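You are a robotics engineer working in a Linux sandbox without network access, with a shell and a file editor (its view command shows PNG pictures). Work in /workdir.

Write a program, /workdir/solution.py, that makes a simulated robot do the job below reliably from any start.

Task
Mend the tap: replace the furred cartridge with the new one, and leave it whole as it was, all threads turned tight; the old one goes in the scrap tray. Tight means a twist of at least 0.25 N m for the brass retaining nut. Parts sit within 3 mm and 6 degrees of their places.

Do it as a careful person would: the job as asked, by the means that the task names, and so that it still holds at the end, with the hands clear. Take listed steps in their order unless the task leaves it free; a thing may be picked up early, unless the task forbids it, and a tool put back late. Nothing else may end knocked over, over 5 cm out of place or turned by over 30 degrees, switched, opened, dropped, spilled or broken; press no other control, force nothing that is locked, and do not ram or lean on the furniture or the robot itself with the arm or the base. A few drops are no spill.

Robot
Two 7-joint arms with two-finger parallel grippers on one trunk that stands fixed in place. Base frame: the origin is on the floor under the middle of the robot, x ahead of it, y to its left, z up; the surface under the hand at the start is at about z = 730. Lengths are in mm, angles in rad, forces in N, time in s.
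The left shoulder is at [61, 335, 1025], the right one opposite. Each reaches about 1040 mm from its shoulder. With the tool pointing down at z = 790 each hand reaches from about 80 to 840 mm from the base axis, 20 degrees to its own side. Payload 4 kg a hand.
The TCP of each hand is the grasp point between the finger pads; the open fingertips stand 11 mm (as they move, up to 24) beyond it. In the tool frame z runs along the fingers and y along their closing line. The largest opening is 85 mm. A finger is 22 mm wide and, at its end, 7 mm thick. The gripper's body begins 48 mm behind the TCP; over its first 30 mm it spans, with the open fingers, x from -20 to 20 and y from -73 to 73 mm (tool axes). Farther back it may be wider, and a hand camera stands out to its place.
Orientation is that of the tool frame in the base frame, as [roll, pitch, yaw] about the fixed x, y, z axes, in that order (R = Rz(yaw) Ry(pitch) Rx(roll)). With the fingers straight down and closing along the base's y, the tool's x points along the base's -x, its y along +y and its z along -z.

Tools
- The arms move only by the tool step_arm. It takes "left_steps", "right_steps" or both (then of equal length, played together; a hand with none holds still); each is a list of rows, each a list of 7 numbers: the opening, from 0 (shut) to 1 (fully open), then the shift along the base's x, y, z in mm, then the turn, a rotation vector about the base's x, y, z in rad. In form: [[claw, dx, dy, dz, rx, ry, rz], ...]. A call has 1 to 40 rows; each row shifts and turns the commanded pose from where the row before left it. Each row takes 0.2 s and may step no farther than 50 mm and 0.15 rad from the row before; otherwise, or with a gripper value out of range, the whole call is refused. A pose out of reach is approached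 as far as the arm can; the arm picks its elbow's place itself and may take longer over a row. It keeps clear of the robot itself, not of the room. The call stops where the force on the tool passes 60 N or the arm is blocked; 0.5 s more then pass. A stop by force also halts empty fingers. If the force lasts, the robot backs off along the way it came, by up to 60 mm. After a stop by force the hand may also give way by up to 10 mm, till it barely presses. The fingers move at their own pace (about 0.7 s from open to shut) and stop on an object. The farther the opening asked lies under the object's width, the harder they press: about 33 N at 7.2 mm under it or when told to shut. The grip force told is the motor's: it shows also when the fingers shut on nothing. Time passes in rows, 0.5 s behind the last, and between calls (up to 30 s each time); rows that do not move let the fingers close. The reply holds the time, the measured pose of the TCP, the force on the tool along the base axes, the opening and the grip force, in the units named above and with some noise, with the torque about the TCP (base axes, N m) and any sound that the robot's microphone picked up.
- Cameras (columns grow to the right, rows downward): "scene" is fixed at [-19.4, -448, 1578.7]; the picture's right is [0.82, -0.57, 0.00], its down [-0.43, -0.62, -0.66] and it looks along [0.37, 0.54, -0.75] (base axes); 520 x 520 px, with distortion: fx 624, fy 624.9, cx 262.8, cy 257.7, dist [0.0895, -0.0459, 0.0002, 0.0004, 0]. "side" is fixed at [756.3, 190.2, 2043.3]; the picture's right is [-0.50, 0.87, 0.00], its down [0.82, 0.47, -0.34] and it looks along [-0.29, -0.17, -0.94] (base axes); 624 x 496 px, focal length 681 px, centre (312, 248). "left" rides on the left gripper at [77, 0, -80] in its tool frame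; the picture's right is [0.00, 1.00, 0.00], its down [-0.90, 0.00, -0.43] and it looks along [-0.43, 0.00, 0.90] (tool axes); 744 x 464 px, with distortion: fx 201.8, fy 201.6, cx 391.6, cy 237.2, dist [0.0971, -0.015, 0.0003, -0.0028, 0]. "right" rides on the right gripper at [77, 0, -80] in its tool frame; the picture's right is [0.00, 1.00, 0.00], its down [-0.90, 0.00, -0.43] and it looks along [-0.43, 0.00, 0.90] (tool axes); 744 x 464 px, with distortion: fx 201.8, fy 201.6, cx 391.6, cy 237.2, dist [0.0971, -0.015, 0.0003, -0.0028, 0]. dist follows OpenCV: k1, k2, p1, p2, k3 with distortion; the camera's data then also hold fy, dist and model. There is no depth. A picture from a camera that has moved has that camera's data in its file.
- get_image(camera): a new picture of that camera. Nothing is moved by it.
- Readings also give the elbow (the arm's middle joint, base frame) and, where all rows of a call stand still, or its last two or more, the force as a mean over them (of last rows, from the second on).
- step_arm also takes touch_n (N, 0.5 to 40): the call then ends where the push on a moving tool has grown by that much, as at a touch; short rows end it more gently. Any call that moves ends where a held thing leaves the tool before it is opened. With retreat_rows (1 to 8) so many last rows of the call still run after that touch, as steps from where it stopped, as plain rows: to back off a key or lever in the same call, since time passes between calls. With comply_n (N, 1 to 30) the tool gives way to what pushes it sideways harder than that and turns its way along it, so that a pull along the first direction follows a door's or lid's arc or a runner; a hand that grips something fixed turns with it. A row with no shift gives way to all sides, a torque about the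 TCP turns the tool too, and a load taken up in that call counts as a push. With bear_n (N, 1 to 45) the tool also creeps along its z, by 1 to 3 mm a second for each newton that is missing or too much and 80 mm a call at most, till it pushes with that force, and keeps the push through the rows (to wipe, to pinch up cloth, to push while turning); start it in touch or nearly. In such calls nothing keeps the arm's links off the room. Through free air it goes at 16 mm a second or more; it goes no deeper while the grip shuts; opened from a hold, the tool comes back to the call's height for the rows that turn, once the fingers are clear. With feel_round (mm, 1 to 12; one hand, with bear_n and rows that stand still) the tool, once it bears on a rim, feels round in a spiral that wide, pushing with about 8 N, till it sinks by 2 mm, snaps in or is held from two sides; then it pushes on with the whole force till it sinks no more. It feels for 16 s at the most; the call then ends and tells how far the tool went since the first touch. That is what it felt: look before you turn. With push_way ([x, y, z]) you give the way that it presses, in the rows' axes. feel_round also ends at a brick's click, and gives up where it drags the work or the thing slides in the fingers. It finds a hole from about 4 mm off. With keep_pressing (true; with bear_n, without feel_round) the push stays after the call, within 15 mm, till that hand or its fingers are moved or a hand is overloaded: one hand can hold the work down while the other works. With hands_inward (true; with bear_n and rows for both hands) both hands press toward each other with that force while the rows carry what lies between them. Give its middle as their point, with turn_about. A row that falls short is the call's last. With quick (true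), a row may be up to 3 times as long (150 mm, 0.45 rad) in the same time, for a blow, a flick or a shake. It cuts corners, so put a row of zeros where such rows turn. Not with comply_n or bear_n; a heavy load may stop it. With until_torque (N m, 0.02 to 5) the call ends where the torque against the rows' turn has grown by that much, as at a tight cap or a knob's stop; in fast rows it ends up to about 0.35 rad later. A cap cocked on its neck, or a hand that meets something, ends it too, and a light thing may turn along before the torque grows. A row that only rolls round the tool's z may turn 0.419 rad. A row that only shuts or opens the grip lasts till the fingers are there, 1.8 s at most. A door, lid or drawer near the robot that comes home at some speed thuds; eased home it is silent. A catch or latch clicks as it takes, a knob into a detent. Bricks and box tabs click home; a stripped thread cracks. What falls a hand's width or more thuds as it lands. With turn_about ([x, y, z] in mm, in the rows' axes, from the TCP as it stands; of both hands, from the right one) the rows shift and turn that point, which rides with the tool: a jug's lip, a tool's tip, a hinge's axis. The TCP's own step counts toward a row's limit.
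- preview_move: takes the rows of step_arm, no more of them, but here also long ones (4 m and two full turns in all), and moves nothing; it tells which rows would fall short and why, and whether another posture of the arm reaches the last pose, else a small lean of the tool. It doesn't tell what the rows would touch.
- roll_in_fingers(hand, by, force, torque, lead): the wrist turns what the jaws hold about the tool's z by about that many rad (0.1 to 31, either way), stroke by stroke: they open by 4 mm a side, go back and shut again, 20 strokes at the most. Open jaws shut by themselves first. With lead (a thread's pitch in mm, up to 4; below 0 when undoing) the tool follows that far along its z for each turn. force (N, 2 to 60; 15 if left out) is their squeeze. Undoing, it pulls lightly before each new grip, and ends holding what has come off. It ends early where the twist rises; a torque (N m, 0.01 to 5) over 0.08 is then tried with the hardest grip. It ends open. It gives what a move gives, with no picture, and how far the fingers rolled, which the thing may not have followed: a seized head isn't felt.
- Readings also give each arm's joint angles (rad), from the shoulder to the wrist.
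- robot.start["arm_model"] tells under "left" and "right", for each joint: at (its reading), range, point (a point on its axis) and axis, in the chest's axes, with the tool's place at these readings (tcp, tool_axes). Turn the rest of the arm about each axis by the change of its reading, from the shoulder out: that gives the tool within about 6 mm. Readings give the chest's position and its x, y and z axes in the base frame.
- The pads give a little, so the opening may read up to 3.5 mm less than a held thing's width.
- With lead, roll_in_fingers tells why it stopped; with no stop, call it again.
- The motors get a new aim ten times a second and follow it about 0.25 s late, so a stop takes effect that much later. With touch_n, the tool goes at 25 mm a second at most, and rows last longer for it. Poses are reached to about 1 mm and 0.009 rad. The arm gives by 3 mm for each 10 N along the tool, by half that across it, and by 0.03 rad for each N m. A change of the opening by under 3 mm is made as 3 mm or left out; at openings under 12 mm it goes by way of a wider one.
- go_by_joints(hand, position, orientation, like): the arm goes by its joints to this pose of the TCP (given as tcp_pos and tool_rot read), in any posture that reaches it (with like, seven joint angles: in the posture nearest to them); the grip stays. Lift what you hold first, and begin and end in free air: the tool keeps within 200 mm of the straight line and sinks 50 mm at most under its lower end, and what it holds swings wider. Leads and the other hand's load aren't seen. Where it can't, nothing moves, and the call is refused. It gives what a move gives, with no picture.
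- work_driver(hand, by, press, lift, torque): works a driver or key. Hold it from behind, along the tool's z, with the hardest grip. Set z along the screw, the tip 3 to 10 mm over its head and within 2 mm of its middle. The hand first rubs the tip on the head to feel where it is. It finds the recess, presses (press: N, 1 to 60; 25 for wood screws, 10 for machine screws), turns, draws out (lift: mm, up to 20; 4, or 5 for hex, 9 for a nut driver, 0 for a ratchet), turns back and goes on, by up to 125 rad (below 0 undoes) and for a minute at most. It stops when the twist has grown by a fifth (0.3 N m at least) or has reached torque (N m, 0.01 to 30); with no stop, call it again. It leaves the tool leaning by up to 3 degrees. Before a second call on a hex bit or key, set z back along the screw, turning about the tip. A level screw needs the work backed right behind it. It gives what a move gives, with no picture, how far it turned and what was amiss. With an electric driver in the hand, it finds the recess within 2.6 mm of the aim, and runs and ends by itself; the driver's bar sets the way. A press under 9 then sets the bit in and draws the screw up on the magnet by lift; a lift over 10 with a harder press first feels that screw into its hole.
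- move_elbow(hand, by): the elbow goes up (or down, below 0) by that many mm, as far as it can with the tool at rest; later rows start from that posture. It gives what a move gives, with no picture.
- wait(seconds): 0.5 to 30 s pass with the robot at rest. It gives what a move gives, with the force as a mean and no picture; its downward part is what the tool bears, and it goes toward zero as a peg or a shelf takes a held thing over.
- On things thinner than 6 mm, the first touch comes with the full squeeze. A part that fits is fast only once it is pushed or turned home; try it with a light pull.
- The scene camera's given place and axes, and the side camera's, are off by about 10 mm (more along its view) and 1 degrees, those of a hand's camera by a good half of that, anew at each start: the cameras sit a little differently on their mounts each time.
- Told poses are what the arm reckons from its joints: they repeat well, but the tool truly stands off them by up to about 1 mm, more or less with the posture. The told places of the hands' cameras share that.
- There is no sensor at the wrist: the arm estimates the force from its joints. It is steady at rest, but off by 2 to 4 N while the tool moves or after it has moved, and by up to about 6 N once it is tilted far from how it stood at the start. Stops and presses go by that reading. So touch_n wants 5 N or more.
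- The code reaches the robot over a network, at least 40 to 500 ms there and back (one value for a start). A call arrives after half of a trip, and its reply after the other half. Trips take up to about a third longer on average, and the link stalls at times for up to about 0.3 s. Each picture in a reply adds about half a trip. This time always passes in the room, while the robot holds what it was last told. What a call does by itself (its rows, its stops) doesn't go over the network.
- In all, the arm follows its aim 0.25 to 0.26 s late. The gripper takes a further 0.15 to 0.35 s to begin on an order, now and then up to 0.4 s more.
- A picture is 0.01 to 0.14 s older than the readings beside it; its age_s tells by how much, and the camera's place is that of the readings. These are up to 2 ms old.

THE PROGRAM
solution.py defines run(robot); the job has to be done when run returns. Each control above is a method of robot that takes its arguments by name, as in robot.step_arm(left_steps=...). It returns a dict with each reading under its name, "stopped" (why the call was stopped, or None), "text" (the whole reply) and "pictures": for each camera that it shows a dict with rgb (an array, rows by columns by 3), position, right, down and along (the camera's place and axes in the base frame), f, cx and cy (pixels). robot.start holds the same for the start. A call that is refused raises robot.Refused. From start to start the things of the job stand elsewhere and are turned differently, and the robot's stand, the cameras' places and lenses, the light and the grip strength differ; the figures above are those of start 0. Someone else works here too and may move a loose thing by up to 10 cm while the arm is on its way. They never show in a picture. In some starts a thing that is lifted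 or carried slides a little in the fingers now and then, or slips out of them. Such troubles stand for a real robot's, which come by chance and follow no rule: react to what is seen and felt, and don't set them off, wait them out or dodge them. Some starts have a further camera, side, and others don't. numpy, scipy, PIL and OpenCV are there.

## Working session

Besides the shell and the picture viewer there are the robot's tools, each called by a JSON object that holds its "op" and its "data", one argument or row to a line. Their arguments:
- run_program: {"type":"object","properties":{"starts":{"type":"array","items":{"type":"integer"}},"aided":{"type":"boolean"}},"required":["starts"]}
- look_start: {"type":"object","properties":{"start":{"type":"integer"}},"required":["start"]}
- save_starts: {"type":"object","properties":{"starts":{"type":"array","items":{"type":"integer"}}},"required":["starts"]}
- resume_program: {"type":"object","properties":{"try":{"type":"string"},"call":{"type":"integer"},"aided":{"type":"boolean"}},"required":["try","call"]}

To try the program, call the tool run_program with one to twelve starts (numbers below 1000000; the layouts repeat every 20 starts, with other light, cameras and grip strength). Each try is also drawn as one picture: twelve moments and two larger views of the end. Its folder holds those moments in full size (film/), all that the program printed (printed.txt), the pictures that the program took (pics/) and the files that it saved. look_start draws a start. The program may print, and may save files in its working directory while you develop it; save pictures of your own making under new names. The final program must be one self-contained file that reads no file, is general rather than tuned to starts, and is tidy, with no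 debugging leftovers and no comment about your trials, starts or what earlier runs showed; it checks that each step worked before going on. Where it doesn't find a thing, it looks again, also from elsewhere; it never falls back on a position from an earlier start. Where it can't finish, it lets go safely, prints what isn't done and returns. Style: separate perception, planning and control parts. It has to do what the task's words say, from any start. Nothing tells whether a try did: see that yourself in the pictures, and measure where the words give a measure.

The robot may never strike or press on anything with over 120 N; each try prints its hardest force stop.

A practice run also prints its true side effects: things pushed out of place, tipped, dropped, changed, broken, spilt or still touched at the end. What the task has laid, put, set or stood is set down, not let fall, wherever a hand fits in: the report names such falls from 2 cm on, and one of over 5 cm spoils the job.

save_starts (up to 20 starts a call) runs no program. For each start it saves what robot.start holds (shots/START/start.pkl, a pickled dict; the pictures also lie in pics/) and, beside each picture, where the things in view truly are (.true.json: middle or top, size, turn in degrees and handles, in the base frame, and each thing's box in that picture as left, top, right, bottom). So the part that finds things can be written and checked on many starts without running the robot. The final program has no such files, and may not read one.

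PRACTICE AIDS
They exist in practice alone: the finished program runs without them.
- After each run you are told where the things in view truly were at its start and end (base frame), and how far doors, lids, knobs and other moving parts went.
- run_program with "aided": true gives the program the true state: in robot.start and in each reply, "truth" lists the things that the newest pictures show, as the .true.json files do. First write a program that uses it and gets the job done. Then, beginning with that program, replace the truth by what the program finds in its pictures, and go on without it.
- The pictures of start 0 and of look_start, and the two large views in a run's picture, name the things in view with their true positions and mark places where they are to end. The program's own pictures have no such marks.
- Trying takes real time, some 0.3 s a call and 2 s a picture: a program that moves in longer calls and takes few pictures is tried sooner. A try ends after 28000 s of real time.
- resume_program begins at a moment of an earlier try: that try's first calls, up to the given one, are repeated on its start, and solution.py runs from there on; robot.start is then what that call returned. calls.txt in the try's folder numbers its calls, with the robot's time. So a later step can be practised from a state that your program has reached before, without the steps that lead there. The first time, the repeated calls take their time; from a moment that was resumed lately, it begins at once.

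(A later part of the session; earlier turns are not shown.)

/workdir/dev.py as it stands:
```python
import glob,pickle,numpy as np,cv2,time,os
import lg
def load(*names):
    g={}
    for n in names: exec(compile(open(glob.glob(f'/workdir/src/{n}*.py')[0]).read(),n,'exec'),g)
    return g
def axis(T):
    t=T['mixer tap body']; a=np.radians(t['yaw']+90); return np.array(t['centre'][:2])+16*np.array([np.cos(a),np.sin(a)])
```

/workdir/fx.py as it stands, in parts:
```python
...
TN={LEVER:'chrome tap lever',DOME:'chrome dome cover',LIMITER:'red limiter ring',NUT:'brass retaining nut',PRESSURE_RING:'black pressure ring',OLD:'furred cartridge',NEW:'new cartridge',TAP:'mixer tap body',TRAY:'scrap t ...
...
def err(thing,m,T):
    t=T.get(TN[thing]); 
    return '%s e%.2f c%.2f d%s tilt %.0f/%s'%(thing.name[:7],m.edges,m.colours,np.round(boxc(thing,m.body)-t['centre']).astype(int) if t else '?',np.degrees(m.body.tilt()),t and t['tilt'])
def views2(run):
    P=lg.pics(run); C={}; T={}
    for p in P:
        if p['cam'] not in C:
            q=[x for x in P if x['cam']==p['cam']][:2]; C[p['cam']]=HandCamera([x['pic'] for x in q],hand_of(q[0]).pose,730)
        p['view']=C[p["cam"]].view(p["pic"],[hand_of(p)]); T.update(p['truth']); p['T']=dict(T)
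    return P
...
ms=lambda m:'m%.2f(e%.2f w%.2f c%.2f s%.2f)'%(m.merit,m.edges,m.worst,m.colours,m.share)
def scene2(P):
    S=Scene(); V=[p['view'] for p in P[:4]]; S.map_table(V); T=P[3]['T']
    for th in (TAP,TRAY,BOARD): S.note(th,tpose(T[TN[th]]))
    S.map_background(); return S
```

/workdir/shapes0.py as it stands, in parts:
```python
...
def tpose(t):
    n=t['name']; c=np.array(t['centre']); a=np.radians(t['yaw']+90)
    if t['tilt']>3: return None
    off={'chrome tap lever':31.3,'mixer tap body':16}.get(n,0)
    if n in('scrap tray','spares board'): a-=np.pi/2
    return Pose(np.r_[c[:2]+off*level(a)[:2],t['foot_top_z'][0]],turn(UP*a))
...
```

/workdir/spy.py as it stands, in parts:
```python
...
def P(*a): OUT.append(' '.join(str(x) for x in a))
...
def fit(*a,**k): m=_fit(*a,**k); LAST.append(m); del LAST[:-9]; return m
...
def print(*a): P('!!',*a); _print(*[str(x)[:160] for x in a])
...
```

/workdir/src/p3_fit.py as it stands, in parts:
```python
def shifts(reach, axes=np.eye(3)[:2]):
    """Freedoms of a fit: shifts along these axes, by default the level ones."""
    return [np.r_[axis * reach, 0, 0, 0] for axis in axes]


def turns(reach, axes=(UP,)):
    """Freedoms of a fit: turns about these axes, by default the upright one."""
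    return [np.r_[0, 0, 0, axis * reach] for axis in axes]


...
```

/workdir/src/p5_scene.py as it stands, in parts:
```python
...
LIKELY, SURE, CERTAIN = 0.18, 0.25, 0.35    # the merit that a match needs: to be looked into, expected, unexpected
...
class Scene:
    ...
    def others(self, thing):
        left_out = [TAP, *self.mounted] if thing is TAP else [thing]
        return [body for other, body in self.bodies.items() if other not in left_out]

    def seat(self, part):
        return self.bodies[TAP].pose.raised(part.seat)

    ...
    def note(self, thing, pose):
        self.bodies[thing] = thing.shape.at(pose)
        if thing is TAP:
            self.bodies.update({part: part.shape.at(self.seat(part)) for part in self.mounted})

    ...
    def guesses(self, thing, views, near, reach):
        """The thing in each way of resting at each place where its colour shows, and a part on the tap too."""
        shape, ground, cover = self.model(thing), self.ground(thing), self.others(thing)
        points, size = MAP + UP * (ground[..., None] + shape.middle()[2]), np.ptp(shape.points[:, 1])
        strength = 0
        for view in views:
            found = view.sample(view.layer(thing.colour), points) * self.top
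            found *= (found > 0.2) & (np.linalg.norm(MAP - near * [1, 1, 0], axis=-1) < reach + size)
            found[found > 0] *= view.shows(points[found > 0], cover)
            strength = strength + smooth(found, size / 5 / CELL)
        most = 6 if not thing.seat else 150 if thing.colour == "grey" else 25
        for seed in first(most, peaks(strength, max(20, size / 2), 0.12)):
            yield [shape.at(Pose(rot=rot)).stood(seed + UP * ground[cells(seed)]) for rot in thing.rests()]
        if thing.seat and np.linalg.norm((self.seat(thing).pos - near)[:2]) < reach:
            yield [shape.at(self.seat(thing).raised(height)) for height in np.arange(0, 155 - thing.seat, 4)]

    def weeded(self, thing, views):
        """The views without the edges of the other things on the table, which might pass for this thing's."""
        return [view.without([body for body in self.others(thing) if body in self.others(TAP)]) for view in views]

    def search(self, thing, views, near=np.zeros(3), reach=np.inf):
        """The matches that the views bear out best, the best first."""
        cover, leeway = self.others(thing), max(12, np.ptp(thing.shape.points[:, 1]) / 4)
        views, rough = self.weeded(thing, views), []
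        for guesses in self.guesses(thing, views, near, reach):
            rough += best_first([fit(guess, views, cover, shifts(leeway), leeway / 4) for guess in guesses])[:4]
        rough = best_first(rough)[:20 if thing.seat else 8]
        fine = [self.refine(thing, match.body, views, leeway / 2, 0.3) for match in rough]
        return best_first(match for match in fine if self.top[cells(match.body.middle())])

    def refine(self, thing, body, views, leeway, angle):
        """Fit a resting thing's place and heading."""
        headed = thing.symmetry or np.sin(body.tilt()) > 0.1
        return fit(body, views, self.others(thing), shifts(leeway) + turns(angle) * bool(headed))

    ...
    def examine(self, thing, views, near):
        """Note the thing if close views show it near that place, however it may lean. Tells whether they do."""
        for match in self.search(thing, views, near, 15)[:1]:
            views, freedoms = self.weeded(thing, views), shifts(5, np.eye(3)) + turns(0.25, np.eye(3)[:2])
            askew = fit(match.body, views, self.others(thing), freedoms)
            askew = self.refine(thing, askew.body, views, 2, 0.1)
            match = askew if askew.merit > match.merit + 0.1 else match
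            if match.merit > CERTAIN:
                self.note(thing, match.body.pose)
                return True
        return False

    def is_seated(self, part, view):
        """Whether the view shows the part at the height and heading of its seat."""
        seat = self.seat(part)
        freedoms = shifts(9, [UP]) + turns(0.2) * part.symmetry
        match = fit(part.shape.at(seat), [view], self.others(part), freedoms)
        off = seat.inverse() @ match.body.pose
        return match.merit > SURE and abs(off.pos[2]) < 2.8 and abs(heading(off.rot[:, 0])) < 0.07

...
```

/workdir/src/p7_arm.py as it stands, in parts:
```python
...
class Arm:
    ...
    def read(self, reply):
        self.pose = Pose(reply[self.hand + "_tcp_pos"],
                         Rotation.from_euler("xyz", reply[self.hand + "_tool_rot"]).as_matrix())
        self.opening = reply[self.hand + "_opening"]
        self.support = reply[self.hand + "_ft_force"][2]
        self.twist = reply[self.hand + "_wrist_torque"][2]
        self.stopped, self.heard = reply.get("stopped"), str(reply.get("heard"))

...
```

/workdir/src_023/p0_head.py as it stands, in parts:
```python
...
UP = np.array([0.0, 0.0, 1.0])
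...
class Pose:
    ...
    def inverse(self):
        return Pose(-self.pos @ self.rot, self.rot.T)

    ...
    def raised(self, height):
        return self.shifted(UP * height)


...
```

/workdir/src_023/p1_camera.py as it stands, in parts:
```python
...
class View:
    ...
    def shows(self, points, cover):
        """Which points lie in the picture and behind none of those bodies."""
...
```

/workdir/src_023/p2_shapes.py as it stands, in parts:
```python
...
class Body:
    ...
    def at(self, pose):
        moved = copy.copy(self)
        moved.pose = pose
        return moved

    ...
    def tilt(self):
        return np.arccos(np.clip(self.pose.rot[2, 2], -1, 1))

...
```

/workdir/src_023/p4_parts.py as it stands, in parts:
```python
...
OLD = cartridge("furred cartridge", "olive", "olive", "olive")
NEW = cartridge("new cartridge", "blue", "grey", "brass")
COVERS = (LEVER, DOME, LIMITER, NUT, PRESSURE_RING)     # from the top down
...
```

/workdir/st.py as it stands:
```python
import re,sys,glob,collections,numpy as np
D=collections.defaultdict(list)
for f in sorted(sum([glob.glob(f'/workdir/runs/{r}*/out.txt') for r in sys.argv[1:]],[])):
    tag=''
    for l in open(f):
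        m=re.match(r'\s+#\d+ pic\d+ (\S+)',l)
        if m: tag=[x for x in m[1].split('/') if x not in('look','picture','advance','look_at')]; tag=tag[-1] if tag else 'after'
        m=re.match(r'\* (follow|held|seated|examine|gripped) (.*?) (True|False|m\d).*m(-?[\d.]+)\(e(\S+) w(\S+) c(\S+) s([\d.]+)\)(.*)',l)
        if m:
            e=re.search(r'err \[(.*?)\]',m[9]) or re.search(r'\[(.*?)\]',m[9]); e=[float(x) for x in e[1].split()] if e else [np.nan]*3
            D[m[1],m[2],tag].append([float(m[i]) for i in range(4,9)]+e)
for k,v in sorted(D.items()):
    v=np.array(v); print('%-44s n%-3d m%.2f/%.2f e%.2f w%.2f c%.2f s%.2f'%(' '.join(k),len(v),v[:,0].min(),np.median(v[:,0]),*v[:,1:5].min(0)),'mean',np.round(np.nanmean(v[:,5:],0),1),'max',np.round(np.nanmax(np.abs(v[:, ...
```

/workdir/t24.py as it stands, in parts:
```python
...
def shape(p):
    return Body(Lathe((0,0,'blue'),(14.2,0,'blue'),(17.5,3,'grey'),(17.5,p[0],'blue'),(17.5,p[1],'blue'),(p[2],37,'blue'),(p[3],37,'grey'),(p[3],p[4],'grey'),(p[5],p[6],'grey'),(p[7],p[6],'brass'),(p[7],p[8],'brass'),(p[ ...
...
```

```bash
cd /workdir && grep -h '^\*\|!!' runs/024_start110/out.txt | sed -n '/DROP.*34.8/,$p' | cut -c1-170 | head -48; echo; grep -h '^\*\|!!' runs/024_start111/out.txt | sed -n '/DROP.*34.6/,$p' | cut -c1-170 | head -40
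```

```text
!! DROP advance/set_down/travel 6 15 [520.5, -2.7, 902.6] 34.8
!! Trying again: the right hand did not arrive (xxxxxxxxxxxxxxxxxxxxxxxxxxxxDROPPED by hook)
* search pressure ring ['m0.24(e0.24 w0.20 c0.71 s0.77) [526.  36. 752.]'] err [ 1.1  1.6 -1.8] tilt 0/180 3s
* search pressure ring ['m0.36(e0.37 w0.28 c0.79 s0.78) [525.  34. 752.]'] err [-0.2  0.2 -1.8] tilt 0/180 3s
* examine pressure ring True m0.39(e0.39 w0.31 c0.74 s0.81) err [-0.2  0.2 -1.8] tilt 0/180
* plan pressure ring left [525.  34. 773.] [-1.57  0.   -0.  ] -> [552. 117. 730.] 0 True 0.1s
* follow pressure ring True m0.51(e0.51 w0.44 c0.79 s0.79) err [ 0.6  1.6 -1.8] tilt 0/180 0s
* plan pressure ring left [526.  36. 773.] [-1.57  0.   -0.  ] -> [552. 117. 730.] 0 True 0.1s
* gripped pressure ring True m0.26(e0.49 w0.35 c0.63 s0.34) err [ 0.5  1.9 -1.8] tilt 0/180 moved [-0.1  0.3  0. ]
!! DROP advance/set_down/travel 5 16 [532.2, 56.2, 825.6] 34.8
!! Trying again: the left hand did not arrive (xxxxxxxxxxxxxxxxxxxxxxxxxxxxDROPPED by hook)
* search pressure ring ['m0.31(e0.31 w0.28 c0.73 s0.59) [536.  60. 734.]'] err [ -0.8  -3.2 -12.2] tilt 0/125 2s
* search pressure ring ['m0.24(e0.27 w0.18 c0.81 s0.61) [534.  59. 734.]'] err [ -3.2  -4.1 -12.2] tilt 0/125 4s
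* examine pressure ring True m0.37(e0.37 w0.33 c0.79 s0.66) err [-1.3 -3.5 -6.2] tilt 23/125
!! Trying again: there is no way to move the pressure ring
* search pressure ring ['m0.28(e0.28 w0.22 c0.71 s0.60) [536.  60. 734.]'] err [ -1.1  -2.8 -12.2] tilt 0/125 2s
* search pressure ring ['m0.28(e0.28 w0.25 c0.81 s1.00) [538.  66. 747.]'] err [1.4 2.6 0.9] tilt 90/125 3s
* examine pressure ring False m0.19(e0.37 w0.15 c0.80 s1.00) 
* search pressure ring ['m0.17(e0.18 w0.14 c0.36 s0.89) [645. -79. 752.]'] err [ 108.  -142.     6.2] tilt 0/125 4s
* examine pressure ring False m0.15(e0.16 w0.12 c0.38 s0.92) 
* search pressure ring ['m0.24(e0.24 w0.25 c0.83 s1.00) [540.  62. 747.]'] err [ 2.6 -0.6  0.9] tilt 90/125 4s
* examine pressure ring False m0.25(e0.25 w0.22 c0.74 s1.00) 
* search pressure ring ['m0.30(e0.30 w0.33 c0.63 s0.66) [537.  62. 740.]'] err [ 0.2 -0.6 -5.5] tilt 0/125 2s
* search pressure ring ['m0.27(e0.29 w0.21 c0.82 s0.61) [536.  59. 740.]'] err [-1.  -4.4 -5.5] tilt 0/125 3s
* examine pressure ring False m0.36(e0.36 w0.35 c0.81 s0.68) 
* search pressure ring ['m0.16(e0.16 w0.16 c0.68 s1.00) [334.  99. 747.]'] err [-202.8   35.9    0.9] tilt 90/125 3s
* examine pressure ring False m0.18(e0.18 w0.20 c0.68 s1.00) 
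* search pressure ring ['m0.24(e0.27 w0.19 c0.41 s0.95) [546. -43. 765.]'] err [   9.5 -106.1   19.4] tilt 90/125 2s
* search pressure ring ['m0.16(e0.18 w0.22 c0.36 s0.95) [602. -61. 765.]'] err [  64.6 -124.1   19.4] tilt 90/125 3s
* examine pressure ring False m0.02(e0.21 w0.02 c0.39 s0.86) 
* search pressure ring ['m0.16(e0.16 w0.15 c0.42 s0.95) [526. -52. 765.]'] err [ -10.8 -114.7   19.4] tilt 90/125 4s
* examine pressure ring False m0.10(e0.17 w0.08 c0.40 s0.90) 
* search pressure ring ['m0.18(e0.41 w0.28 c0.40 s0.29) [599. -26. 752.]'] err [ 62.4 -88.7   6.2] tilt 0/125 4s
* examine pressure ring False m0.14(e0.50 w0.30 c0.42 s0.21) 
* search pressure ring ['m0.34(e0.34 w0.36 c0.82 s0.64) [538.  58. 734.]'] err [  0.8  -5.4 -12.2] tilt 0/125 3s
* search pressure ring ['m0.23(e0.23 w0.21 c0.61 s0.92) [541.  60. 752.]'] err [ 3.7 -2.5  6.2] tilt 0/125 4s
* examine pressure ring False m0.34(e0.34 w0.32 c0.76 s0.76) 
* search pressure ring ['m0.19(e0.19 w0.16 c0.50 s0.89) [540.  59. 752.]'] err [ 2.9 -4.1  6.2] tilt 0/125 2s
* examine pressure ring False m0.25(e0.25 w0.22 c0.68 s0.90) 
* search pressure ring ['m0.21(e0.22 w0.16 c0.83 s0.72) [538.  60. 747.]'] err [ 0.7 -2.7  0.9] tilt 90/125 2s
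* search pressure ring ['m0.26(e0.28 w0.20 c0.80 s0.61) [537.  59. 740.]'] err [-0.2 -3.9 -5.5] tilt 0/125 4s
* examine pressure ring True m0.38(e0.38 w0.39 c0.80 s0.69) err [ 0.1 -3.7 -3.9] tilt 21/125
!! Trying again: there is no way to move the pressure ring
* search pressure ring ['m0.31(e0.31 w0.27 c0.69 s0.60) [536.  60. 734.]'] err [ -0.9  -2.9 -12.2] tilt 0/125 2s
* search pressure ring ['m0.28(e0.29 w0.22 c0.79 s0.61) [535.  59. 734.]'] err [ -1.9  -3.8 -12.2] tilt 0/125 4s
* examine pressure ring False m0.37(e0.37 w0.38 c0.79 s0.68) 
* search pressure ring ['m0.30(e0.30 w0.31 c0.67 s0.65) [538.  61. 740.]'] err [ 0.5 -1.8 -5.5] tilt 0/125 2s
* search pressure ring ['m0.25(e0.25 w0.21 c0.80 s1.00) [538.  66. 747.]'] err [1.5 2.7 0.9] tilt 90/125 3s

!! DROP advance/take 2 12 [480.3, -19.4, 873.9] 34.6
!! Trying again: the right hand did not arrive (xxxxxxxxxxxxxxxxxxxxxxxxxxxxDROPPED by hook)
* search pressure ring ['m0.55(e0.55 w0.56 c0.42 s0.78) [485. -19. 855.]'] err [ 3.9  0.8 11.8] tilt 0/0 3s
* search pressure ring ['m0.43(e0.43 w0.38 c0.68 s0.71) [482. -19. 847.]'] err [1.5 0.5 3.8] tilt 0/0 3s
* examine pressure ring True m0.44(e0.44 w0.38 c0.67 s0.71) err [1.5 0.5 3.8] tilt 0/0
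* plan pressure ring right [482. -19. 868.] [ 0.  0. -0.] -> [315.  12. 730.] 0 True 0.2s
* follow pressure ring True m0.38(e0.38 w0.34 c0.69 s0.71) err [1.2 0.9 3.8] tilt 0/0 0s
* plan pressure ring right [482. -19. 868.] [ 0.  0. -0.] -> [315.  12. 730.] 0 True 0.1s
!! Trying again: the fingers shut to 22.0 mm on the pressure ring
* search pressure ring ['m0.53(e0.53 w0.54 c0.41 s0.78) [485. -19. 855.]'] err [ 5.1  1.9 11.8] tilt 0/0 2s
* search pressure ring ['m0.38(e0.38 w0.34 c0.65 s0.71) [481. -20. 847.]'] err [0.8 0.8 3.8] tilt 0/0 3s
* examine pressure ring True m0.42(e0.42 w0.36 c0.69 s0.69) err [0.8 0.8 3.8] tilt 0/0
* plan pressure ring right [481. -20. 868.] [ 0.  0. -0.] -> [315.  12. 730.] 0 True 0.2s
* follow pressure ring True m0.37(e0.37 w0.31 c0.76 s0.70) err [0.3 1.3 3.8] tilt 0/0 0s
* plan pressure ring right [480. -20. 868.] [ 0.  0. -0.] -> [315.  12. 730.] 0 True 0.1s
!! Trying again: the fingers shut to 22.0 mm on the pressure ring
* search pressure ring ['m0.53(e0.53 w0.51 c0.42 s0.82) [485. -20. 859.]'] err [ 5.1  0.5 15.8] tilt 0/0 2s
* search pressure ring ['m0.40(e0.40 w0.35 c0.70 s0.73) [482. -19. 847.]'] err [1.8 0.5 3.8] tilt 0/0 3s
* examine pressure ring True m0.42(e0.42 w0.37 c0.68 s0.71) err [1.8 0.5 3.8] tilt 0/0
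* plan pressure ring right [482. -19. 868.] [ 0.  0. -0.] -> [315.  12. 730.] 0 True 0.2s
* follow pressure ring True m0.39(e0.39 w0.31 c0.72 s0.71) err [1.8 0.6 3.8] tilt 0/0 0s
* plan pressure ring right [482. -19. 868.] [ 0.  0. -0.] -> [315.  12. 730.] 0 True 0.1s
!! Trying again: the fingers shut to 22.0 mm on the pressure ring
* search pressure ring ['m0.53(e0.53 w0.53 c0.42 s0.82) [485. -19. 859.]'] err [ 5.4 -1.1 15.8] tilt 0/0 2s
* search pressure ring ['m0.42(e0.42 w0.38 c0.70 s0.72) [481. -18. 847.]'] err [ 1.4 -0.2  3.8] tilt 0/0 3s
* examine pressure ring True m0.43(e0.43 w0.39 c0.72 s0.71) err [ 1.4 -0.2  3.8] tilt 0/0
* plan pressure ring right [481. -18. 868.] [ 0.  0. -0.] -> [315.  12. 730.] 0 True 0.2s
* follow pressure ring True m0.39(e0.39 w0.32 c0.69 s0.72) err [1.8 0.2 3.8] tilt 0/0 0s
* plan pressure ring right [482. -18. 868.] [ 0.  0. -0.] -> [315.  12. 730.] 0 True 0.1s
!! Trying again: the fingers shut to 22.0 mm on the pressure ring
* search pressure ring ['m0.52(e0.52 w0.53 c0.41 s0.82) [485. -18. 859.]'] err [ 4.1 -0.3 15.8] tilt 0/0 2s
* search pressure ring ['m0.40(e0.40 w0.37 c0.66 s0.72) [482. -18. 847.]'] err [1.3 0.3 3.8] tilt 0/0 2s
* examine pressure ring True m0.41(e0.41 w0.38 c0.67 s0.71) err [1.3 0.3 3.8] tilt 0/0
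* plan pressure ring right [482. -18. 868.] [ 0.  0. -0.] -> [315.  12. 730.] 0 True 0.2s
* follow pressure ring True m0.37(e0.37 w0.34 c0.70 s0.72) err [1.  0.8 3.8] tilt 0/0 0s
* plan pressure ring right [482. -17. 868.] [ 0.  0. -0.] -> [315.  12. 730.] 0 True 0.1s
!! Trying again: the fingers shut to 22.0 mm on the pressure ring
* search pressure ring ['m0.48(e0.48 w0.49 c0.42 s0.82) [485. -19. 859.]'] err [ 4.9 -0.5 15.8] tilt 0/0 2s
* search pressure ring ['m0.40(e0.40 w0.34 c0.70 s0.72) [482. -18. 847.]'] err [1.7 0.  3.8] tilt 0/0 3s
* examine pressure ring True m0.40(e0.40 w0.35 c0.70 s0.71) err [1.7 0.  3.8] tilt 0/0
```

View /workdir/runs/024_start110/film.png

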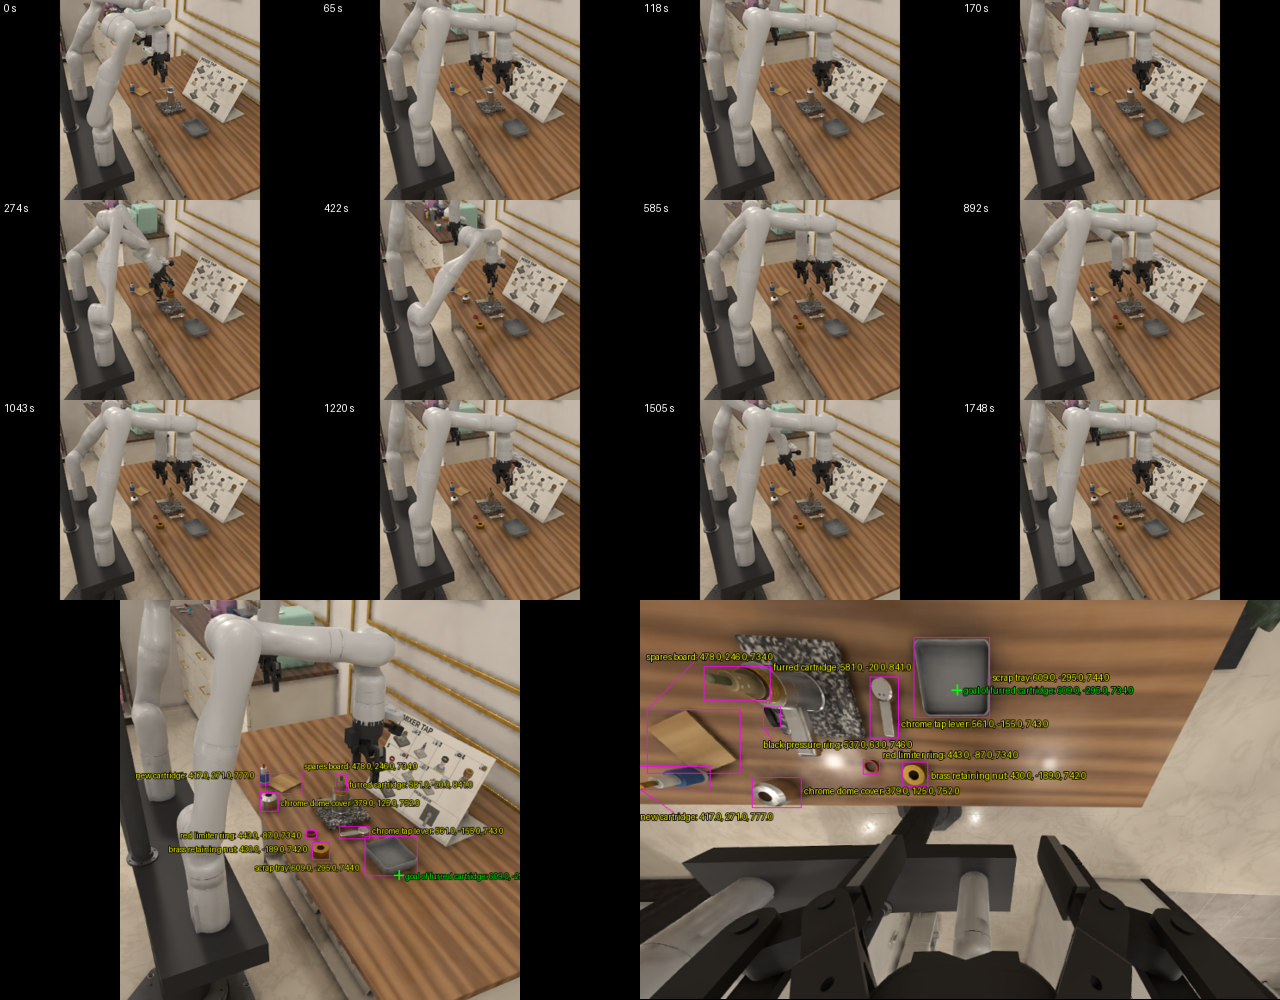

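```bash
cd /workdir && for f in runs/024*/out.txt; do echo $f; grep -h '^\* examine.*True\|!! DROP' $f | cut -c1-140 | grep -A1 DROP | grep -v '^--'; done; grep -l 'left the tool\|leaves the tool' runs/*/*.txt | head -40; python st.py 024 | grep gripped
```

```text
runs/024_start110/out.txt
!! DROP advance/set_down/travel 2 14 [576.1, -19.3, 928.2] 58.0
* examine dome cover True m0.56(e0.56 w0.47 c0.93 s0.92) err [ 0.6  0.  -2. ] tilt 0/0
!! DROP advance/set_down/travel 6 15 [520.5, -2.7, 902.6] 34.8
* examine pressure ring True m0.39(e0.39 w0.31 c0.74 s0.81) err [-0.2  0.2 -1.8] tilt 0/180
!! DROP advance/set_down/travel 5 16 [532.2, 56.2, 825.6] 34.8
* examine pressure ring True m0.37(e0.37 w0.33 c0.79 s0.66) err [-1.3 -3.5 -6.2] tilt 23/125
runs/024_start111/out.txt
!! DROP advance/take 2 12 [480.3, -19.4, 873.9] 34.6
* examine pressure ring True m0.44(e0.44 w0.38 c0.67 s0.71) err [1.5 0.5 3.8] tilt 0/0
!! DROP advance/take 6 10 [480.0, -18.6, 895.5] 22.0
* examine furred cartridge True m0.43(e0.43 w0.45 c0.68 s0.75) err [ 2.7 -0.1  4.5] tilt 0/0
!! DROP advance/set_down/travel 1 11 [313.5, 318.5, 824.6] 22.0
* examine new cartridge True m0.50(e0.50 w0.44 c0.65 s1.00) err [0.7 0.  0.5] tilt 0/0
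runs/024_start112/out.txt
!! DROP advance/set_down/travel 10 14 [527.2, -66.3, 824.8] 58.1
* examine dome cover True m0.59(e0.59 w0.56 c0.51 s1.09) err [-0.9 -0.2  0.1] tilt 180/180
!! DROP advance/set_down/travel 1 20 [626.7, 30.6, 917.8] 22.1
* examine furred cartridge True m0.30(e0.30 w0.28 c0.81 s0.70) err [-0.2 -0.3  0.5] tilt 0/0
!! DROP advance/take 2 4 [491.4, 95.6, 763.2] 31.7
* examine limiter ring True m0.52(e0.52 w0.50 c0.89 s1.00) err [-0.  -0.3  0.5] tilt 0/0
runs/024_start113/out.txt
!! DROP advance/set_down/travel 3 13 [465.4, -127.1, 924.7] 31.6
* examine limiter ring True m0.48(e0.59 w0.37 c0.85 s1.00) err [0.9 1.1 0.3] tilt 90/90
!! DROP advance/take 1 4 [414.5, -257.5, 759.2] 31.2
* examine limiter ring True m0.50(e0.50 w0.50 c0.87 s1.00) err [1.4 0.4 0.5] tilt 0/0
runs/024_start114/out.txt
!! DROP advance/set_down/travel 10 14 [496.6, 7.7, 802.4] 58.0
* examine dome cover True m0.57(e0.57 w0.53 c0.55 s1.11) err [-0.4  0.3  0.1] tilt 180/180
!! DROP advance/set_down/travel 3 6 [313.1, -18.9, 798.6] 56.8
* examine dome cover True m0.62(e0.62 w0.56 c0.40 s1.00) err [-1.  -0.1  0. ] tilt 0/0
!! DROP advance/set_down/travel 3 6 [310.4, -20.8, 798.6] 57.1
* examine dome cover True m0.65(e0.65 w0.59 c0.42 s1.00) err [-1.1  0.3  0. ] tilt 0/0
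runs/024_start115/out.txt
!! DROP advance/set_down/travel 6 23 [556.6, -96.2, 925.1] 49.9
* examine retaining nut True m0.85(e0.85 w0.83 c0.94 s1.00) err [ 0.2 -0.   0.2] tilt 0/0
!! DROP advance/take 2 4 [542.7, -206.2, 762.9] 37.8
* examine lever True m0.65(e0.70 w0.50 c0.70 s1.00) err [-0.1  0.3 -1. ] tilt 0/0
runs/016_start11/printed.txt
runs/016_start6/printed.txt
runs/016_start8/printed.txt
runs/019_start20/printed.txt
runs/019_start23/printed.txt
runs/019_start29/printed.txt
runs/019_start30/printed.txt
runs/019_start32/printed.txt
runs/019_start33/printed.txt
runs/019_start36/printed.txt
runs/019_start37/printed.txt
runs/022_start62/out.txt
runs/022_start62/printed.txt
runs/023_start67/out.txt
runs/024_start111/out.txt
runs/024_start112/out.txt
runs/024_start114/out.txt
runs/024_start115/out.txt
gripped dome cover take                      n20  m0.38/0.54 e0.40 w0.29 c0.32 s0.96 mean [-0.7  0.1 -0.9] max [1.5 1.  2. ]
gripped furred cartridge take                n7   m0.30/0.36 e0.30 w0.25 c0.47 s0.51 mean [0.7 0.1 0.1] max [7.2 1.2 3.5]
gripped lever take                           n13  m0.34/0.56 e0.34 w0.26 c0.46 s0.72 mean [-0.7  0.4 -1. ] max [1.5 2.4 1. ]
gripped limiter ring take                    n15  m0.27/0.42 e0.27 w0.27 c0.50 s0.74 mean [ 0.6  0.2 -0. ] max [1.6 1.8 0.5]
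gripped new cartridge take                   n7   m0.39/0.49 e0.39 w0.40 c0.58 s0.84 mean [-0.2 -0.2 -0.6] max [2.  0.8 2. ]
gripped pressure ring take                   n13  m0.26/0.37 e0.26 w0.24 c0.63 s0.34 mean [-0.6  0.6 -0.3] max [1.4 1.9 1.8]
gripped retaining nut take                   n12  m0.62/0.73 e0.62 w0.58 c0.68 s0.75 mean [-0.3  0.3 -0.3] max [1.  0.8 0.8]
```

```bash
cd /workdir && grep -h 'left the tool' runs/024*/out.txt runs/023*/out.txt runs/022*/out.txt | cut -c1-150; for r in 016_start11 016_start6 016_start8 019_start20 019_start23 019_start29 019_start30 019_start32 019_start33 019_start36 019_start37; do echo $r; grep -B1 'left the tool' runs/$r/printed.txt | cut -c1-150 | head -6; done; grep -B8 -A6 'gripped furred.*err \[ *-\?7' runs/024*/out.txt | cut -c17-200
```

```text
  #276 t550 advance/take r [483.0, -18.0, 871.4] F [0.2, -1.6, 0.1] Tz 0.02 op 22.0 ): the held thing left the tool; the comma  
  #490 t950 advance/mount/press l [630.2, 30.1, 896.4] F [-0.5, 0.2, -1.3] Tz -0.27 op 25.7 : the held thing left the tool; the comman  
  #567 t1089 advance/mount/press r [479.6, -118.3, 912.2] F [-0.7, 1.6, -1.4] Tz -0.09 op 24.9 ): the held thing left the tool; the comma  
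  #425 t704 advance/mount/press l [529.4, -68.3, 904.7] F [-1.1, -2.3, 0.3] Tz -0.03 op 28.5 : the held thing left the tool; the comman  
  #432 t714 advance/mount/press r [480.1, 80.0, 911.4] F [-0.3, 0.7, -0.3] Tz -0.19 op 28.3 ): the held thing left the tool; the comma  
  #511 t790 advance/mount/insert/travel r [542.9, -190.6, 831.4] F [2.1, 0.3, -3.0] Tz -0.04 op 18.4 ): the held thing left the tool; the comma  
!! Trying again: the right hand did not arrive (stopped in row 5 (right hand): the held thing left the tool; the commanded pose is now the measured on
016_start11
19.4@889.6 
   STOP t=337 [481.1, -20.3, 905.6] F [-0.7, 0.2, -0.7] Tz -0.05 op 28.1 0.4 stopped in row 3 (right hand): the held thing left the tool; the commande
016_start6
22.4@889.8 
   STOP t=348 [430.9, -20.1, 906.1] F [-0.9, 1.2, 0.2] Tz -0.07 op 24.1 0.2 stopped in row 3 (right hand): the held thing left the tool; the commanded
016_start8
15.4@889.2 
   STOP t=355 [531.3, 79.3, 903.2] F [0.6, -0.5, -0.3] Tz 0.19 op 28.9 0.3 stopped in row 3 (right hand): the held thing left the tool; the commanded 
019_start20
18.9@889.7 
   STOP t=454 [432.6, -20.8, 906.6] F [-0.4, 0.6, -1.7] Tz 0.03 op 25.6 [ 0.8  0.6  0.1  1.6 -0.1  1.  -0.6] stopped in row 3 (right hand): the held t
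stopped in row 3 (right hand): the held thing left the tool; the commanded pose is now the measured one
019_start23
  rolled t=70 [490.1, 361.9, 825.4] F [1.6, 0.6, 0.2] Tz -0.13 op 34.4 [-0.6  0.9 -0.1  1.7 -0.7  1.2 -0.6] 
   STOP t=71 [490.8, 362.1, 825.2] F [0.2, -0.9, 0.6] Tz -0.06 op 0.0 [-0.5  0.8 -0.1  1.7 -0.7  1.1 -0.6] stopped in row 2 (left hand): the held thin
stopped in row 2 (left hand): the held thing left the tool; the commanded pose is now the measured one
  !!SLID new cartridge [-10.6  -0.3   0.3] [ -4.    2.3 104.3] {'name': 'new cartridge', 'centre': [496.0, 292.0, 748.0], 'size': [35.0, 35.0, 79.0], 
    t=71 [490.8, 362.1, 825.2] F [0.2, -0.9, 0.6] Tz -0.06 op 0.0 [-0.5  0.8 -0.1  1.7 -0.7  1.1 -0.6] stopped in row 2 (left hand): the held thing le
  rolled2 t=71 [490.8, 362.1, 825.2] F [0.2, -0.9, 0.6] Tz -0.06 op 0.0 [-0.5  0.8 -0.1  1.7 -0.7  1.1 -0.6] stopped in row 2 (left hand): the held th
019_start29
22.6@889.8 
   STOP t=418 [531.3, -119.4, 899.0] F [-0.2, 0.1, -1.1] Tz -0.05 op 28.4 [ 0.5  0.6  0.1  1.5 -0.1  1.  -0.4] stopped in row 3 (right hand): the held
stopped in row 3 (right hand): the held thing left the tool; the commanded pose is now the measured one
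019_start30
       brass retaining nut [581.0, -22.0, 843.0] 35.0 1
   STOP t=184 [582.3, -22.7, 916.1] F [-0.3, 1.3, 0.5] Tz -0.22 op 26.5 [ 0.1  1.  -1.   1.   0.8  1.5  1.7] stopped in row 4 (right hand): the held t
stopped in row 4 (right hand): the held thing left the tool; the commanded pose is now the measured one
  !!SLID brass retaining nut [-0.9  0.2 15.2] [ 2.7 -0.7 73.1] {'name': 'brass retaining nut', 'centre': [580.0, -22.0, 843.0], 'size': [50.0, 50.0, 2
    t=184 [582.3, -22.7, 916.1] F [-0.3, 1.3, 0.5] Tz -0.22 op 26.5 [ 0.1  1.  -1.   1.   0.8  1.5  1.7] stopped in row 4 (right hand): the held thing
019_start32
  !!MOVED late chrome tap lever [440.73085693 -69.40602718] [440.73085693 -69.40602718] [441.73085693 -59.40602718]
   STOP t=477 [438.8, -73.5, 835.8] F [0.1, 0.5, 0.6] Tz 0.04 op 13.9 [ 0.8  0.6  0.3  1.8 -0.2  0.8 -0.4] stopped in row 3 (right hand): the held thi
stopped in row 3 (right hand): the held thing left the tool; the commanded pose is now the measured one
  !!SLID chrome tap lever [-15.8  26.8  31.2] [-17.   24.3  96.6] {'name': 'chrome tap lever', 'centre': [422.0, -97.0, 739.0], 'size': [38.0, 101.0, 
    t=477 [438.8, -73.5, 835.8] F [0.1, 0.5, 0.6] Tz 0.04 op 13.9 [ 0.8  0.6  0.3  1.8 -0.2  0.8 -0.4] stopped in row 3 (right hand): the held thing l
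019_start33
24.7@889.6 
   STOP t=422 [481.1, -120.7, 906.2] F [0.5, -1.7, -1.2] Tz -0.12 op 25.2 [ 0.4  0.5 -0.1  1.6  0.1  1.  -0.5] stopped in row 3 (right hand): the held
stopped in row 3 (right hand): the held thing left the tool; the commanded pose is now the measured one
019_start36
      heard thud take black pressure ring
   STOP t=295 [441.3, -277.9, 913.1] F [2.1, 1.7, -1.2] Tz -0.13 op 0.0 [ 0.5  0.4  0.5  1.9 -0.2  0.9  0.1] stopped in row 5 (right hand): the held t
stopped in row 5 (right hand): the held thing left the tool; the commanded pose is now the measured one
  !!SLID black pressure ring [ 0.  -0.3 21.5] [-40.5 -90.6 178. ] {'name': 'black pressure ring', 'centre': [400.0, -186.0, 736.0], 'size': [35.0, 33.
    t=295 [441.3, -277.9, 913.1] F [2.1, 1.7, -1.2] Tz -0.13 op 0.0 [ 0.5  0.4  0.5  1.9 -0.2  0.9  0.1] stopped in row 5 (right hand): the held thing
019_start37
      heard thud take red limiter ring
   STOP t=143 [441.3, 190.3, 775.9] F [0.0, -0.5, 0.9] Tz 0.35 op 0.0 [ 1.   1.1  0.2  1.  -0.2  1.1 -0.8] stopped in row 11 (right hand): the held th
stopped in row 11 (right hand): the held thing left the tool; the commanded pose is now the measured one
  !!SLID red limiter ring [-0.8 -0.2 22.1] [-8.2 -3.8 41.9] {'name': 'red limiter ring', 'centre': [433.0, 194.0, 734.0], 'size': [32.0, 30.0, 9.0], '
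    t=143 [441.3, 190.3, 775.9] F [0.0, -0.5, 0.9] Tz 0.35 op 0.0 [ 1.   1.1  0.2  1.  -0.2  1.1 -0.8] stopped in row 11 (right hand): the held thing 
--
1/out.txt-* follow furred cartridge True m0.43(e0.43 w0.43 c0.75 s0.67) err [2.2 0.2 4.5] tilt 0/0 0s
1/out.txt-* plan furred cartridge right [483. -20. 871.] [ 0.  0. -0.] -> [ 338. -267.  734.] 0 True 0.1s
1/out.txt-  #364 t721 advance/take r [482.8, -19.9, 920.9] F [1.6, -2.5, 0.7] Tz 0.07 op 42.0   
1/out.txt-  #365 t724 advance/take r [482.4, -19.9, 878.3] F [0.2, -0.6, -0.7] Tz 0.08 op 42.0   
1/out.txt-  #366 t725 advance/take r [483.7, -19.6, 870.0] F [1.1, 0.9, 0.2] Tz 0.06 op 42.0   
1/out.txt-  #367 t726 advance/take r [483.3, -20.1, 870.6] F [-0.8, 0.8, 0.7] Tz -0.05 op 42.0   
1/out.txt-  #368 t728 advance/take r [483.2, -20.1, 870.8] F [-0.6, 0.0, 1.5] Tz -0.04 op 22.0   
1/out.txt-  #369 pic61 advance/take/look/picture
1/out.txt:* gripped furred cartridge True m0.30(e0.30 w0.25 c0.54 s0.63) err [ 7.2 -0.8  3.5] tilt 0/0 moved [ 4. -1.  0.]
1/out.txt-  #370 t730 advance/take r [483.4, -19.4, 915.2] F [2.7, 0.2, 0.2] Tz 0.06 op 22.0   
1/out.txt-  #371 t734 advance/set_down/travel r [333.9, -267.0, 830.9] F [1.4, 0.5, -0.7] Tz 0.16 op 22.0   
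1/out.txt-  #372 pic62 advance/set_down/look/picture
1/out.txt-* held furred cartridge m0.21(e0.22 w0.16 c0.52 s0.87) -> m0.34(e0.34 w0.28 c0.59 s0.85) moved [-3.  -0.   1.4] 3.0deg err [ 4.3 -0.8  5. ] tilt 3/0
1/out.txt-* follow scrap tray True m0.40(e0.40 w0.38 c0.77 s1.66) err [0.7 0.2 0. ] tilt 0/0 0s
1/out.txt-  #373 t736 advance/set_down r [334.4, -270.1, 822.5] F [1.2, -0.9, -2.2] Tz 0.07 op 22.0   
```

```bash
cd /workdir && cat shapes0.py | head -30; python - <<'P'
def sub(f,a,b,n=1):
    s=open(f).read(); assert s.count(a)==n,(f,a,s.count(a)); open(f,'w').write(s.replace(a,b))
f='src/p5_scene.py'
sub(f,'''        if thing.seat and np.linalg.norm((self.seat(thing).pos - near)[:2]) < reach:
            yield [shape.at(self.seat(thing).raised(height)) for height in np.arange(0, 155 - thing.seat, 4)]
''','')
sub(f,'at each place where its colour shows, and a part on the tap too.','at each place where its colour shows.')
sub(f,'''        fine = [self.refine(thing, match.body, views, leeway / 2, 0.3) for match in rough]
''','''        fine = [self.refine(thing, match.body, views, leeway / 2, 0.3) for match in rough]
        if thing.seat and np.linalg.norm((self.seat(thing).pos - near)[:2]) < reach:
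            fine += [self.threaded(thing, views, height) for height in np.arange(0, 155 - thing.seat, 12)]
''')
sub(f,'''    def refine(self, thing,''','''    def threaded(self, part, views, height):
        """Fit a part that is on the tap's axis, about that high above its seat."""
        body = part.shape.at(self.seat(part).raised(height))
        return fit(body, views, self.others(part), shifts(5, [UP]) + turns(0.2) * part.symmetry)

    def refine(self, thing,''')
sub(f,'''        seat = self.seat(part)
        freedoms = shifts(9, [UP]) + turns(0.2) * part.symmetry
        match = fit(part.shape.at(seat), [view], self.others(part), freedoms)
        off = seat.inverse() @ match.body.pose
''','''        match = self.threaded(part, [view], 0)
        off = self.seat(part).inverse() @ match.body.pose
''')
sub(f,'''        for match in self.search(thing, views, near, 15)[:1]:
            views, freedoms = self.weeded(thing, views), shifts(5, np.eye(3)) + turns(0.25, np.eye(3)[:2])
            askew = fit(match.body, views, self.others(thing), freedoms)
            askew = self.refine(thing, askew.body, views, 2, 0.1)
            match = askew if askew.merit > match.merit + 0.1 else match
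            if match.merit > CERTAIN:
                self.note(thing, match.body.pose)
                return True
        return False
''','''        resting, views = self.search(thing, views, near, 15), self.weeded(thing, views)
        starts = {round(match.body.tilt()): match.body for match in reversed(resting) if thing.seat}
        freedoms = shifts(7, np.eye(3)) + turns(0.45, np.eye(3)[:2])
        askew = [self.refine(thing, fit(body, views, self.others(thing), freedoms).body, views, 2, 0.1)
                 for body in starts.values()]
        best = max(resting + askew, key=lambda match: match.merit - 0.08 * (match not in resting), default=None)
        if best and best.merit > CERTAIN:
            self.note(thing, best.body.pose)
        return best and best.merit > CERTAIN
''')
P
cat > t31.py <<'P'
from fx import *
import sys
run=sys.argv[1]; P=views2(run); S=scene2(P); n=0
inv={v:k for k,v in TN.items()}
names=[l.split(' True')[0].split(' False')[0][10:] for l in open(f'runs/{run}/out.txt') if l.startswith('* examine')]
idx=[]; last=None
for l in open(f'runs/{run}/out.txt'):
    if ' pic' in l and l.startswith('  #'): last=int(l.split('pic')[1].split()[0])
    if l.startswith('* examine'): idx.append(last)
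for nm,i in list(zip(names,idx))[:int(sys.argv[2])]:
    th=[t for t in TN if t.name==nm][0]; T=P[i]['T']
    if not th.seat: continue
    S.mounted=[]; S.bodies={k:v for k,v in S.bodies.items() if not k.seat}
    for x in (OLD,NEW,*reversed(COVERS)):
        if x is not th and TN[x] in T and (x is not OLD or True):
            S.note(x,tpose(T[TN[x]]))
            if np.linalg.norm(S.bodies[x].pose.pos-S.seat(x).pos)<5: S.mounted.append(x)
    c=np.array(T[TN[th]]['centre']); V=[P[i-1]['view'],P[i]['view']]
    if np.linalg.norm((V[0].eye+V[1].eye)[:2]/2-c[:2]-[77,0])>40: continue
    t=time.time(); r=S.examine(th,V,c)
    if r: b=S.bodies[th]; m=fit(b,S.weeded(th,V),S.others(th),shifts(.05)); print(i,ms(m),err(th,m,T),'%.0fs'%(time.time()-t))
    else: print(i,nm,'False')
P
export OMP_NUM_THREADS=1; (python t31.py 024_start110 14; python t31.py 024_start113 14; python t31.py 024_start115 9) > o1.txt 2>&1 & (python t31.py 024_start111 12; python t31.py 024_start112 9; python t31.py 024_start114 9) > o2.txt 2>&1; wait; cat o1.txt o2.txt
```

```text
def lathe(z,*c): return Lathe(*[(r,h+z,k) for r,h,k in c])
def mk(n,p):
    if n=='lever': return Body(Lathe((5,0,None),(p[0],0,None),(p[0],p[1],'grey'),(p[2],p[3],'grey'),(0,p[3],None),(0,14,None),(5,14,None)),Block((-p[4],-15),(-p[5],p[5]),(p[6],p[7]),'grey'))
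    if n=='dome': return Body(Lathe((p[6],0,None),(p[0],0,None),(p[0],p[1],'grey'),(p[2],p[3],'grey'),(p[4],p[5],None),(p[4],p[5]-2,None),(p[2]-1.5,p[3]-2,None),(p[6],p[1]-1,None)))
    if n in('red','black'): return Body(Lathe((p[0],0,n),(p[1],0,n),(p[1],p[2],n),(p[0],p[2],n)))
    if n=='nut': return Body(Lathe((22.5,0,'brass'),(p[0],0,'brass'),(p[0],p[1],'brass'),(p[2],p[1],None),(p[2],p[3],'brass'),(22.5,p[3],'brass')))
    if n=='cart': return Body(Lathe((0,0,'blue'),(p[0],0,'blue'),(p[0],p[1],'blue'),(p[2],p[1],'grey'),(p[2],p[3],'grey'),(p[4],p[3],'brass'),(p[4],p[5],'brass'),(0,p[5],None)))
    if n=='old': return Body(Lathe(*[(r,z,'olive') for r,z in((0,0),(p[0],0),(p[0],p[1]),(p[2],p[1]),(p[2],p[3]),(p[4],p[3]),(p[4],p[5]),(0,p[5]))]))
    if n=='tap': return Body(Block((-p[0],p[0]),(-p[0],p[0]),(0,p[1]),'speckled'),Lathe((0,20,None),(p[2],20,None),(p[2],p[3],'grey'),(p[4],p[3],None),(p[4],p[5],'brass'),(p[6],p[5],None),(p[6],72,None),(0,72,None)),Block((-p[7],-25),(-p[8],p[8]),(68,p[9]),'grey'))
    if n=='tray': return Body(Block((-p[0]+p[3],p[0]-p[3]),(-p[1]+p[3],p[1]-p[3]),(0,4),'grey'),*[Block((s*(p[0]-p[3]),s*p[0]),(-p[1],p[1]),(0,p[2])) for s in(-1,1)],*[Block((-p[0],p[0]),(s*(p[1]-p[3]),s*p[1]),(0,p[2])) for s in(-1,1)])
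    if n=='board': return Body(Block((-p[0],p[0]),(-p[0],p[0]),(0,p[1]),'board'))
DIM={'lever':('chrome tap lever',[18.5,19.5,16,23.5,82,8.7,17.5,24]),'dome':('chrome dome cover',[29,32,24.5,39,13,45,27]),'red':('red limiter ring',[11.5,16,9]),'black':('black pressure ring',[11.75,17.3,7.5]),'nut':('brass retaining nut',[25,24.5,11.75,21]),'cart':('new cartridge',[17.5,36.5,11,59.5,4.5,79]),'old':('furred cartridge',[17.5,36.5,11,59.5,4.5,79]),
 'tap':('mixer tap body',[74.5,20,29,92,22,105,18.5,107,13,82]),'tray':('scrap tray',[65,55,28,3]),'board':('spares board',[50,8])}
SH={n:mk(k,p) for k,(n,p) in DIM.items()}
def tpose(t):
    n=t['name']; c=np.array(t['centre']); a=np.radians(t['yaw']+90)
    if t['tilt']>3: return None
    off={'chrome tap lever':31.3,'mixer tap body':16}.get(n,0)
    if n in('scrap tray','spares board'): a-=np.pi/2
    return Pose(np.r_[c[:2]+off*level(a)[:2],t['foot_top_z'][0]],turn(UP*a))
def hand_of(p):
    r=p['reading']; h=p['cam']
    return hand_body(r[h+'_opening']).at(Pose(r[h+'_tcp_pos'],Rotation.from_euler('xyz',r[h+'_tool_rot']).as_matrix()))
14 m0.55(e0.55 w0.45 c0.93 s0.93) dome co e0.55 c0.93 d[ 0  0 -2] tilt 0/0 13s
32 m0.36(e0.37 w0.28 c0.79 s0.78) pressur e0.37 c0.79 d[ 0  0 -2] tilt 0/180 4s
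37 m0.35(e0.35 w0.30 c0.79 s0.68) pressur e0.35 c0.79 d[-2 -4 -7] tilt 22/125 5s
40 m0.47(e0.47 w0.37 c0.88 s1.00) pressur e0.47 c0.88 d[ 0 -1 -1] tilt 58/125 4s
47 m0.46(e0.46 w0.36 c0.88 s1.00) pressur e0.46 c0.88 d[ 1 -1 -2] tilt 58/125 5s
59 m0.47(e0.47 w0.37 c0.88 s1.00) pressur e0.47 c0.88 d[ 0 -1 -1] tilt 58/125 4s
64 m0.46(e0.46 w0.36 c0.90 s1.00) pressur e0.46 c0.90 d[ 1 -1 -1] tilt 122/125 3s
18 m0.49(e0.59 w0.37 c0.85 s1.00) limiter e0.59 c0.85 d[1 1 0] tilt 90/90 2s
26 m0.49(e0.49 w0.49 c0.84 s1.00) limiter e0.49 c0.84 d[1 0 0] tilt 0/0 2s
59 m0.48(e0.48 w0.48 c0.81 s1.00) limiter e0.48 c0.81 d[1 0 0] tilt 0/0 2s
Traceback (most recent call last):
  File "/workdir/t31.py", line 17, in <module>
    if np.linalg.norm(S.bodies[x].pose.pos-S.seat(x).pos)<5: S.mounted.append(x)
                      ^^^^^^^^^^^^^^^^^^^^
AttributeError: 'NoneType' object has no attribute 'pos'
26 m0.39(e0.39 w0.35 c0.73 s0.73) pressur e0.39 c0.73 d[0 0 1] tilt 0/0 3s
30 m0.40(e0.40 w0.36 c0.68 s0.73) pressur e0.40 c0.68 d[1 1 4] tilt 0/0 3s
34 m0.39(e0.39 w0.35 c0.71 s0.71) pressur e0.39 c0.71 d[1 0 2] tilt 0/0 3s
38 m0.43(e0.43 w0.39 c0.71 s0.72) pressur e0.43 c0.71 d[1 0 3] tilt 4/0 3s
42 m0.41(e0.41 w0.36 c0.67 s0.71) pressur e0.41 c0.67 d[1 0 2] tilt 9/0 3s
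46 m0.40(e0.40 w0.35 c0.70 s0.73) pressur e0.40 c0.70 d[2 0 3] tilt 5/0 4s
50 m0.42(e0.42 w0.37 c0.72 s0.73) pressur e0.42 c0.72 d[1 0 2] tilt 0/0 4s
59 m0.37(e0.37 w0.39 c0.75 s0.71) furred  e0.37 c0.75 d[ 0  0 -1] tilt 0/0 1s
71 m0.50(e0.50 w0.44 c0.64 s1.00) new car e0.50 c0.64 d[1 0 0] tilt 0/0 6s
14 m0.56(e0.56 w0.54 c0.52 s1.10) dome co e0.56 c0.52 d[-1  0  0] tilt 180/180 8s
43 m0.36(e0.36 w0.38 c0.75 s0.69) furred  e0.36 c0.75 d[-1  0 -1] tilt 0/0 1s
64 m0.51(e0.51 w0.51 c0.81 s1.00) limiter e0.51 c0.81 d[0 0 0] tilt 0/0 3s
14 m0.56(e0.56 w0.53 c0.54 s1.11) dome co e0.56 c0.54 d[0 0 0] tilt 180/180 9s
27 m0.62(e0.62 w0.55 c0.42 s1.00) dome co e0.62 c0.42 d[-1  0  0] tilt 0/0 9s
32 m0.64(e0.64 w0.59 c0.42 s1.00) dome co e0.64 c0.42 d[-1  0  0] tilt 0/0 8s
```

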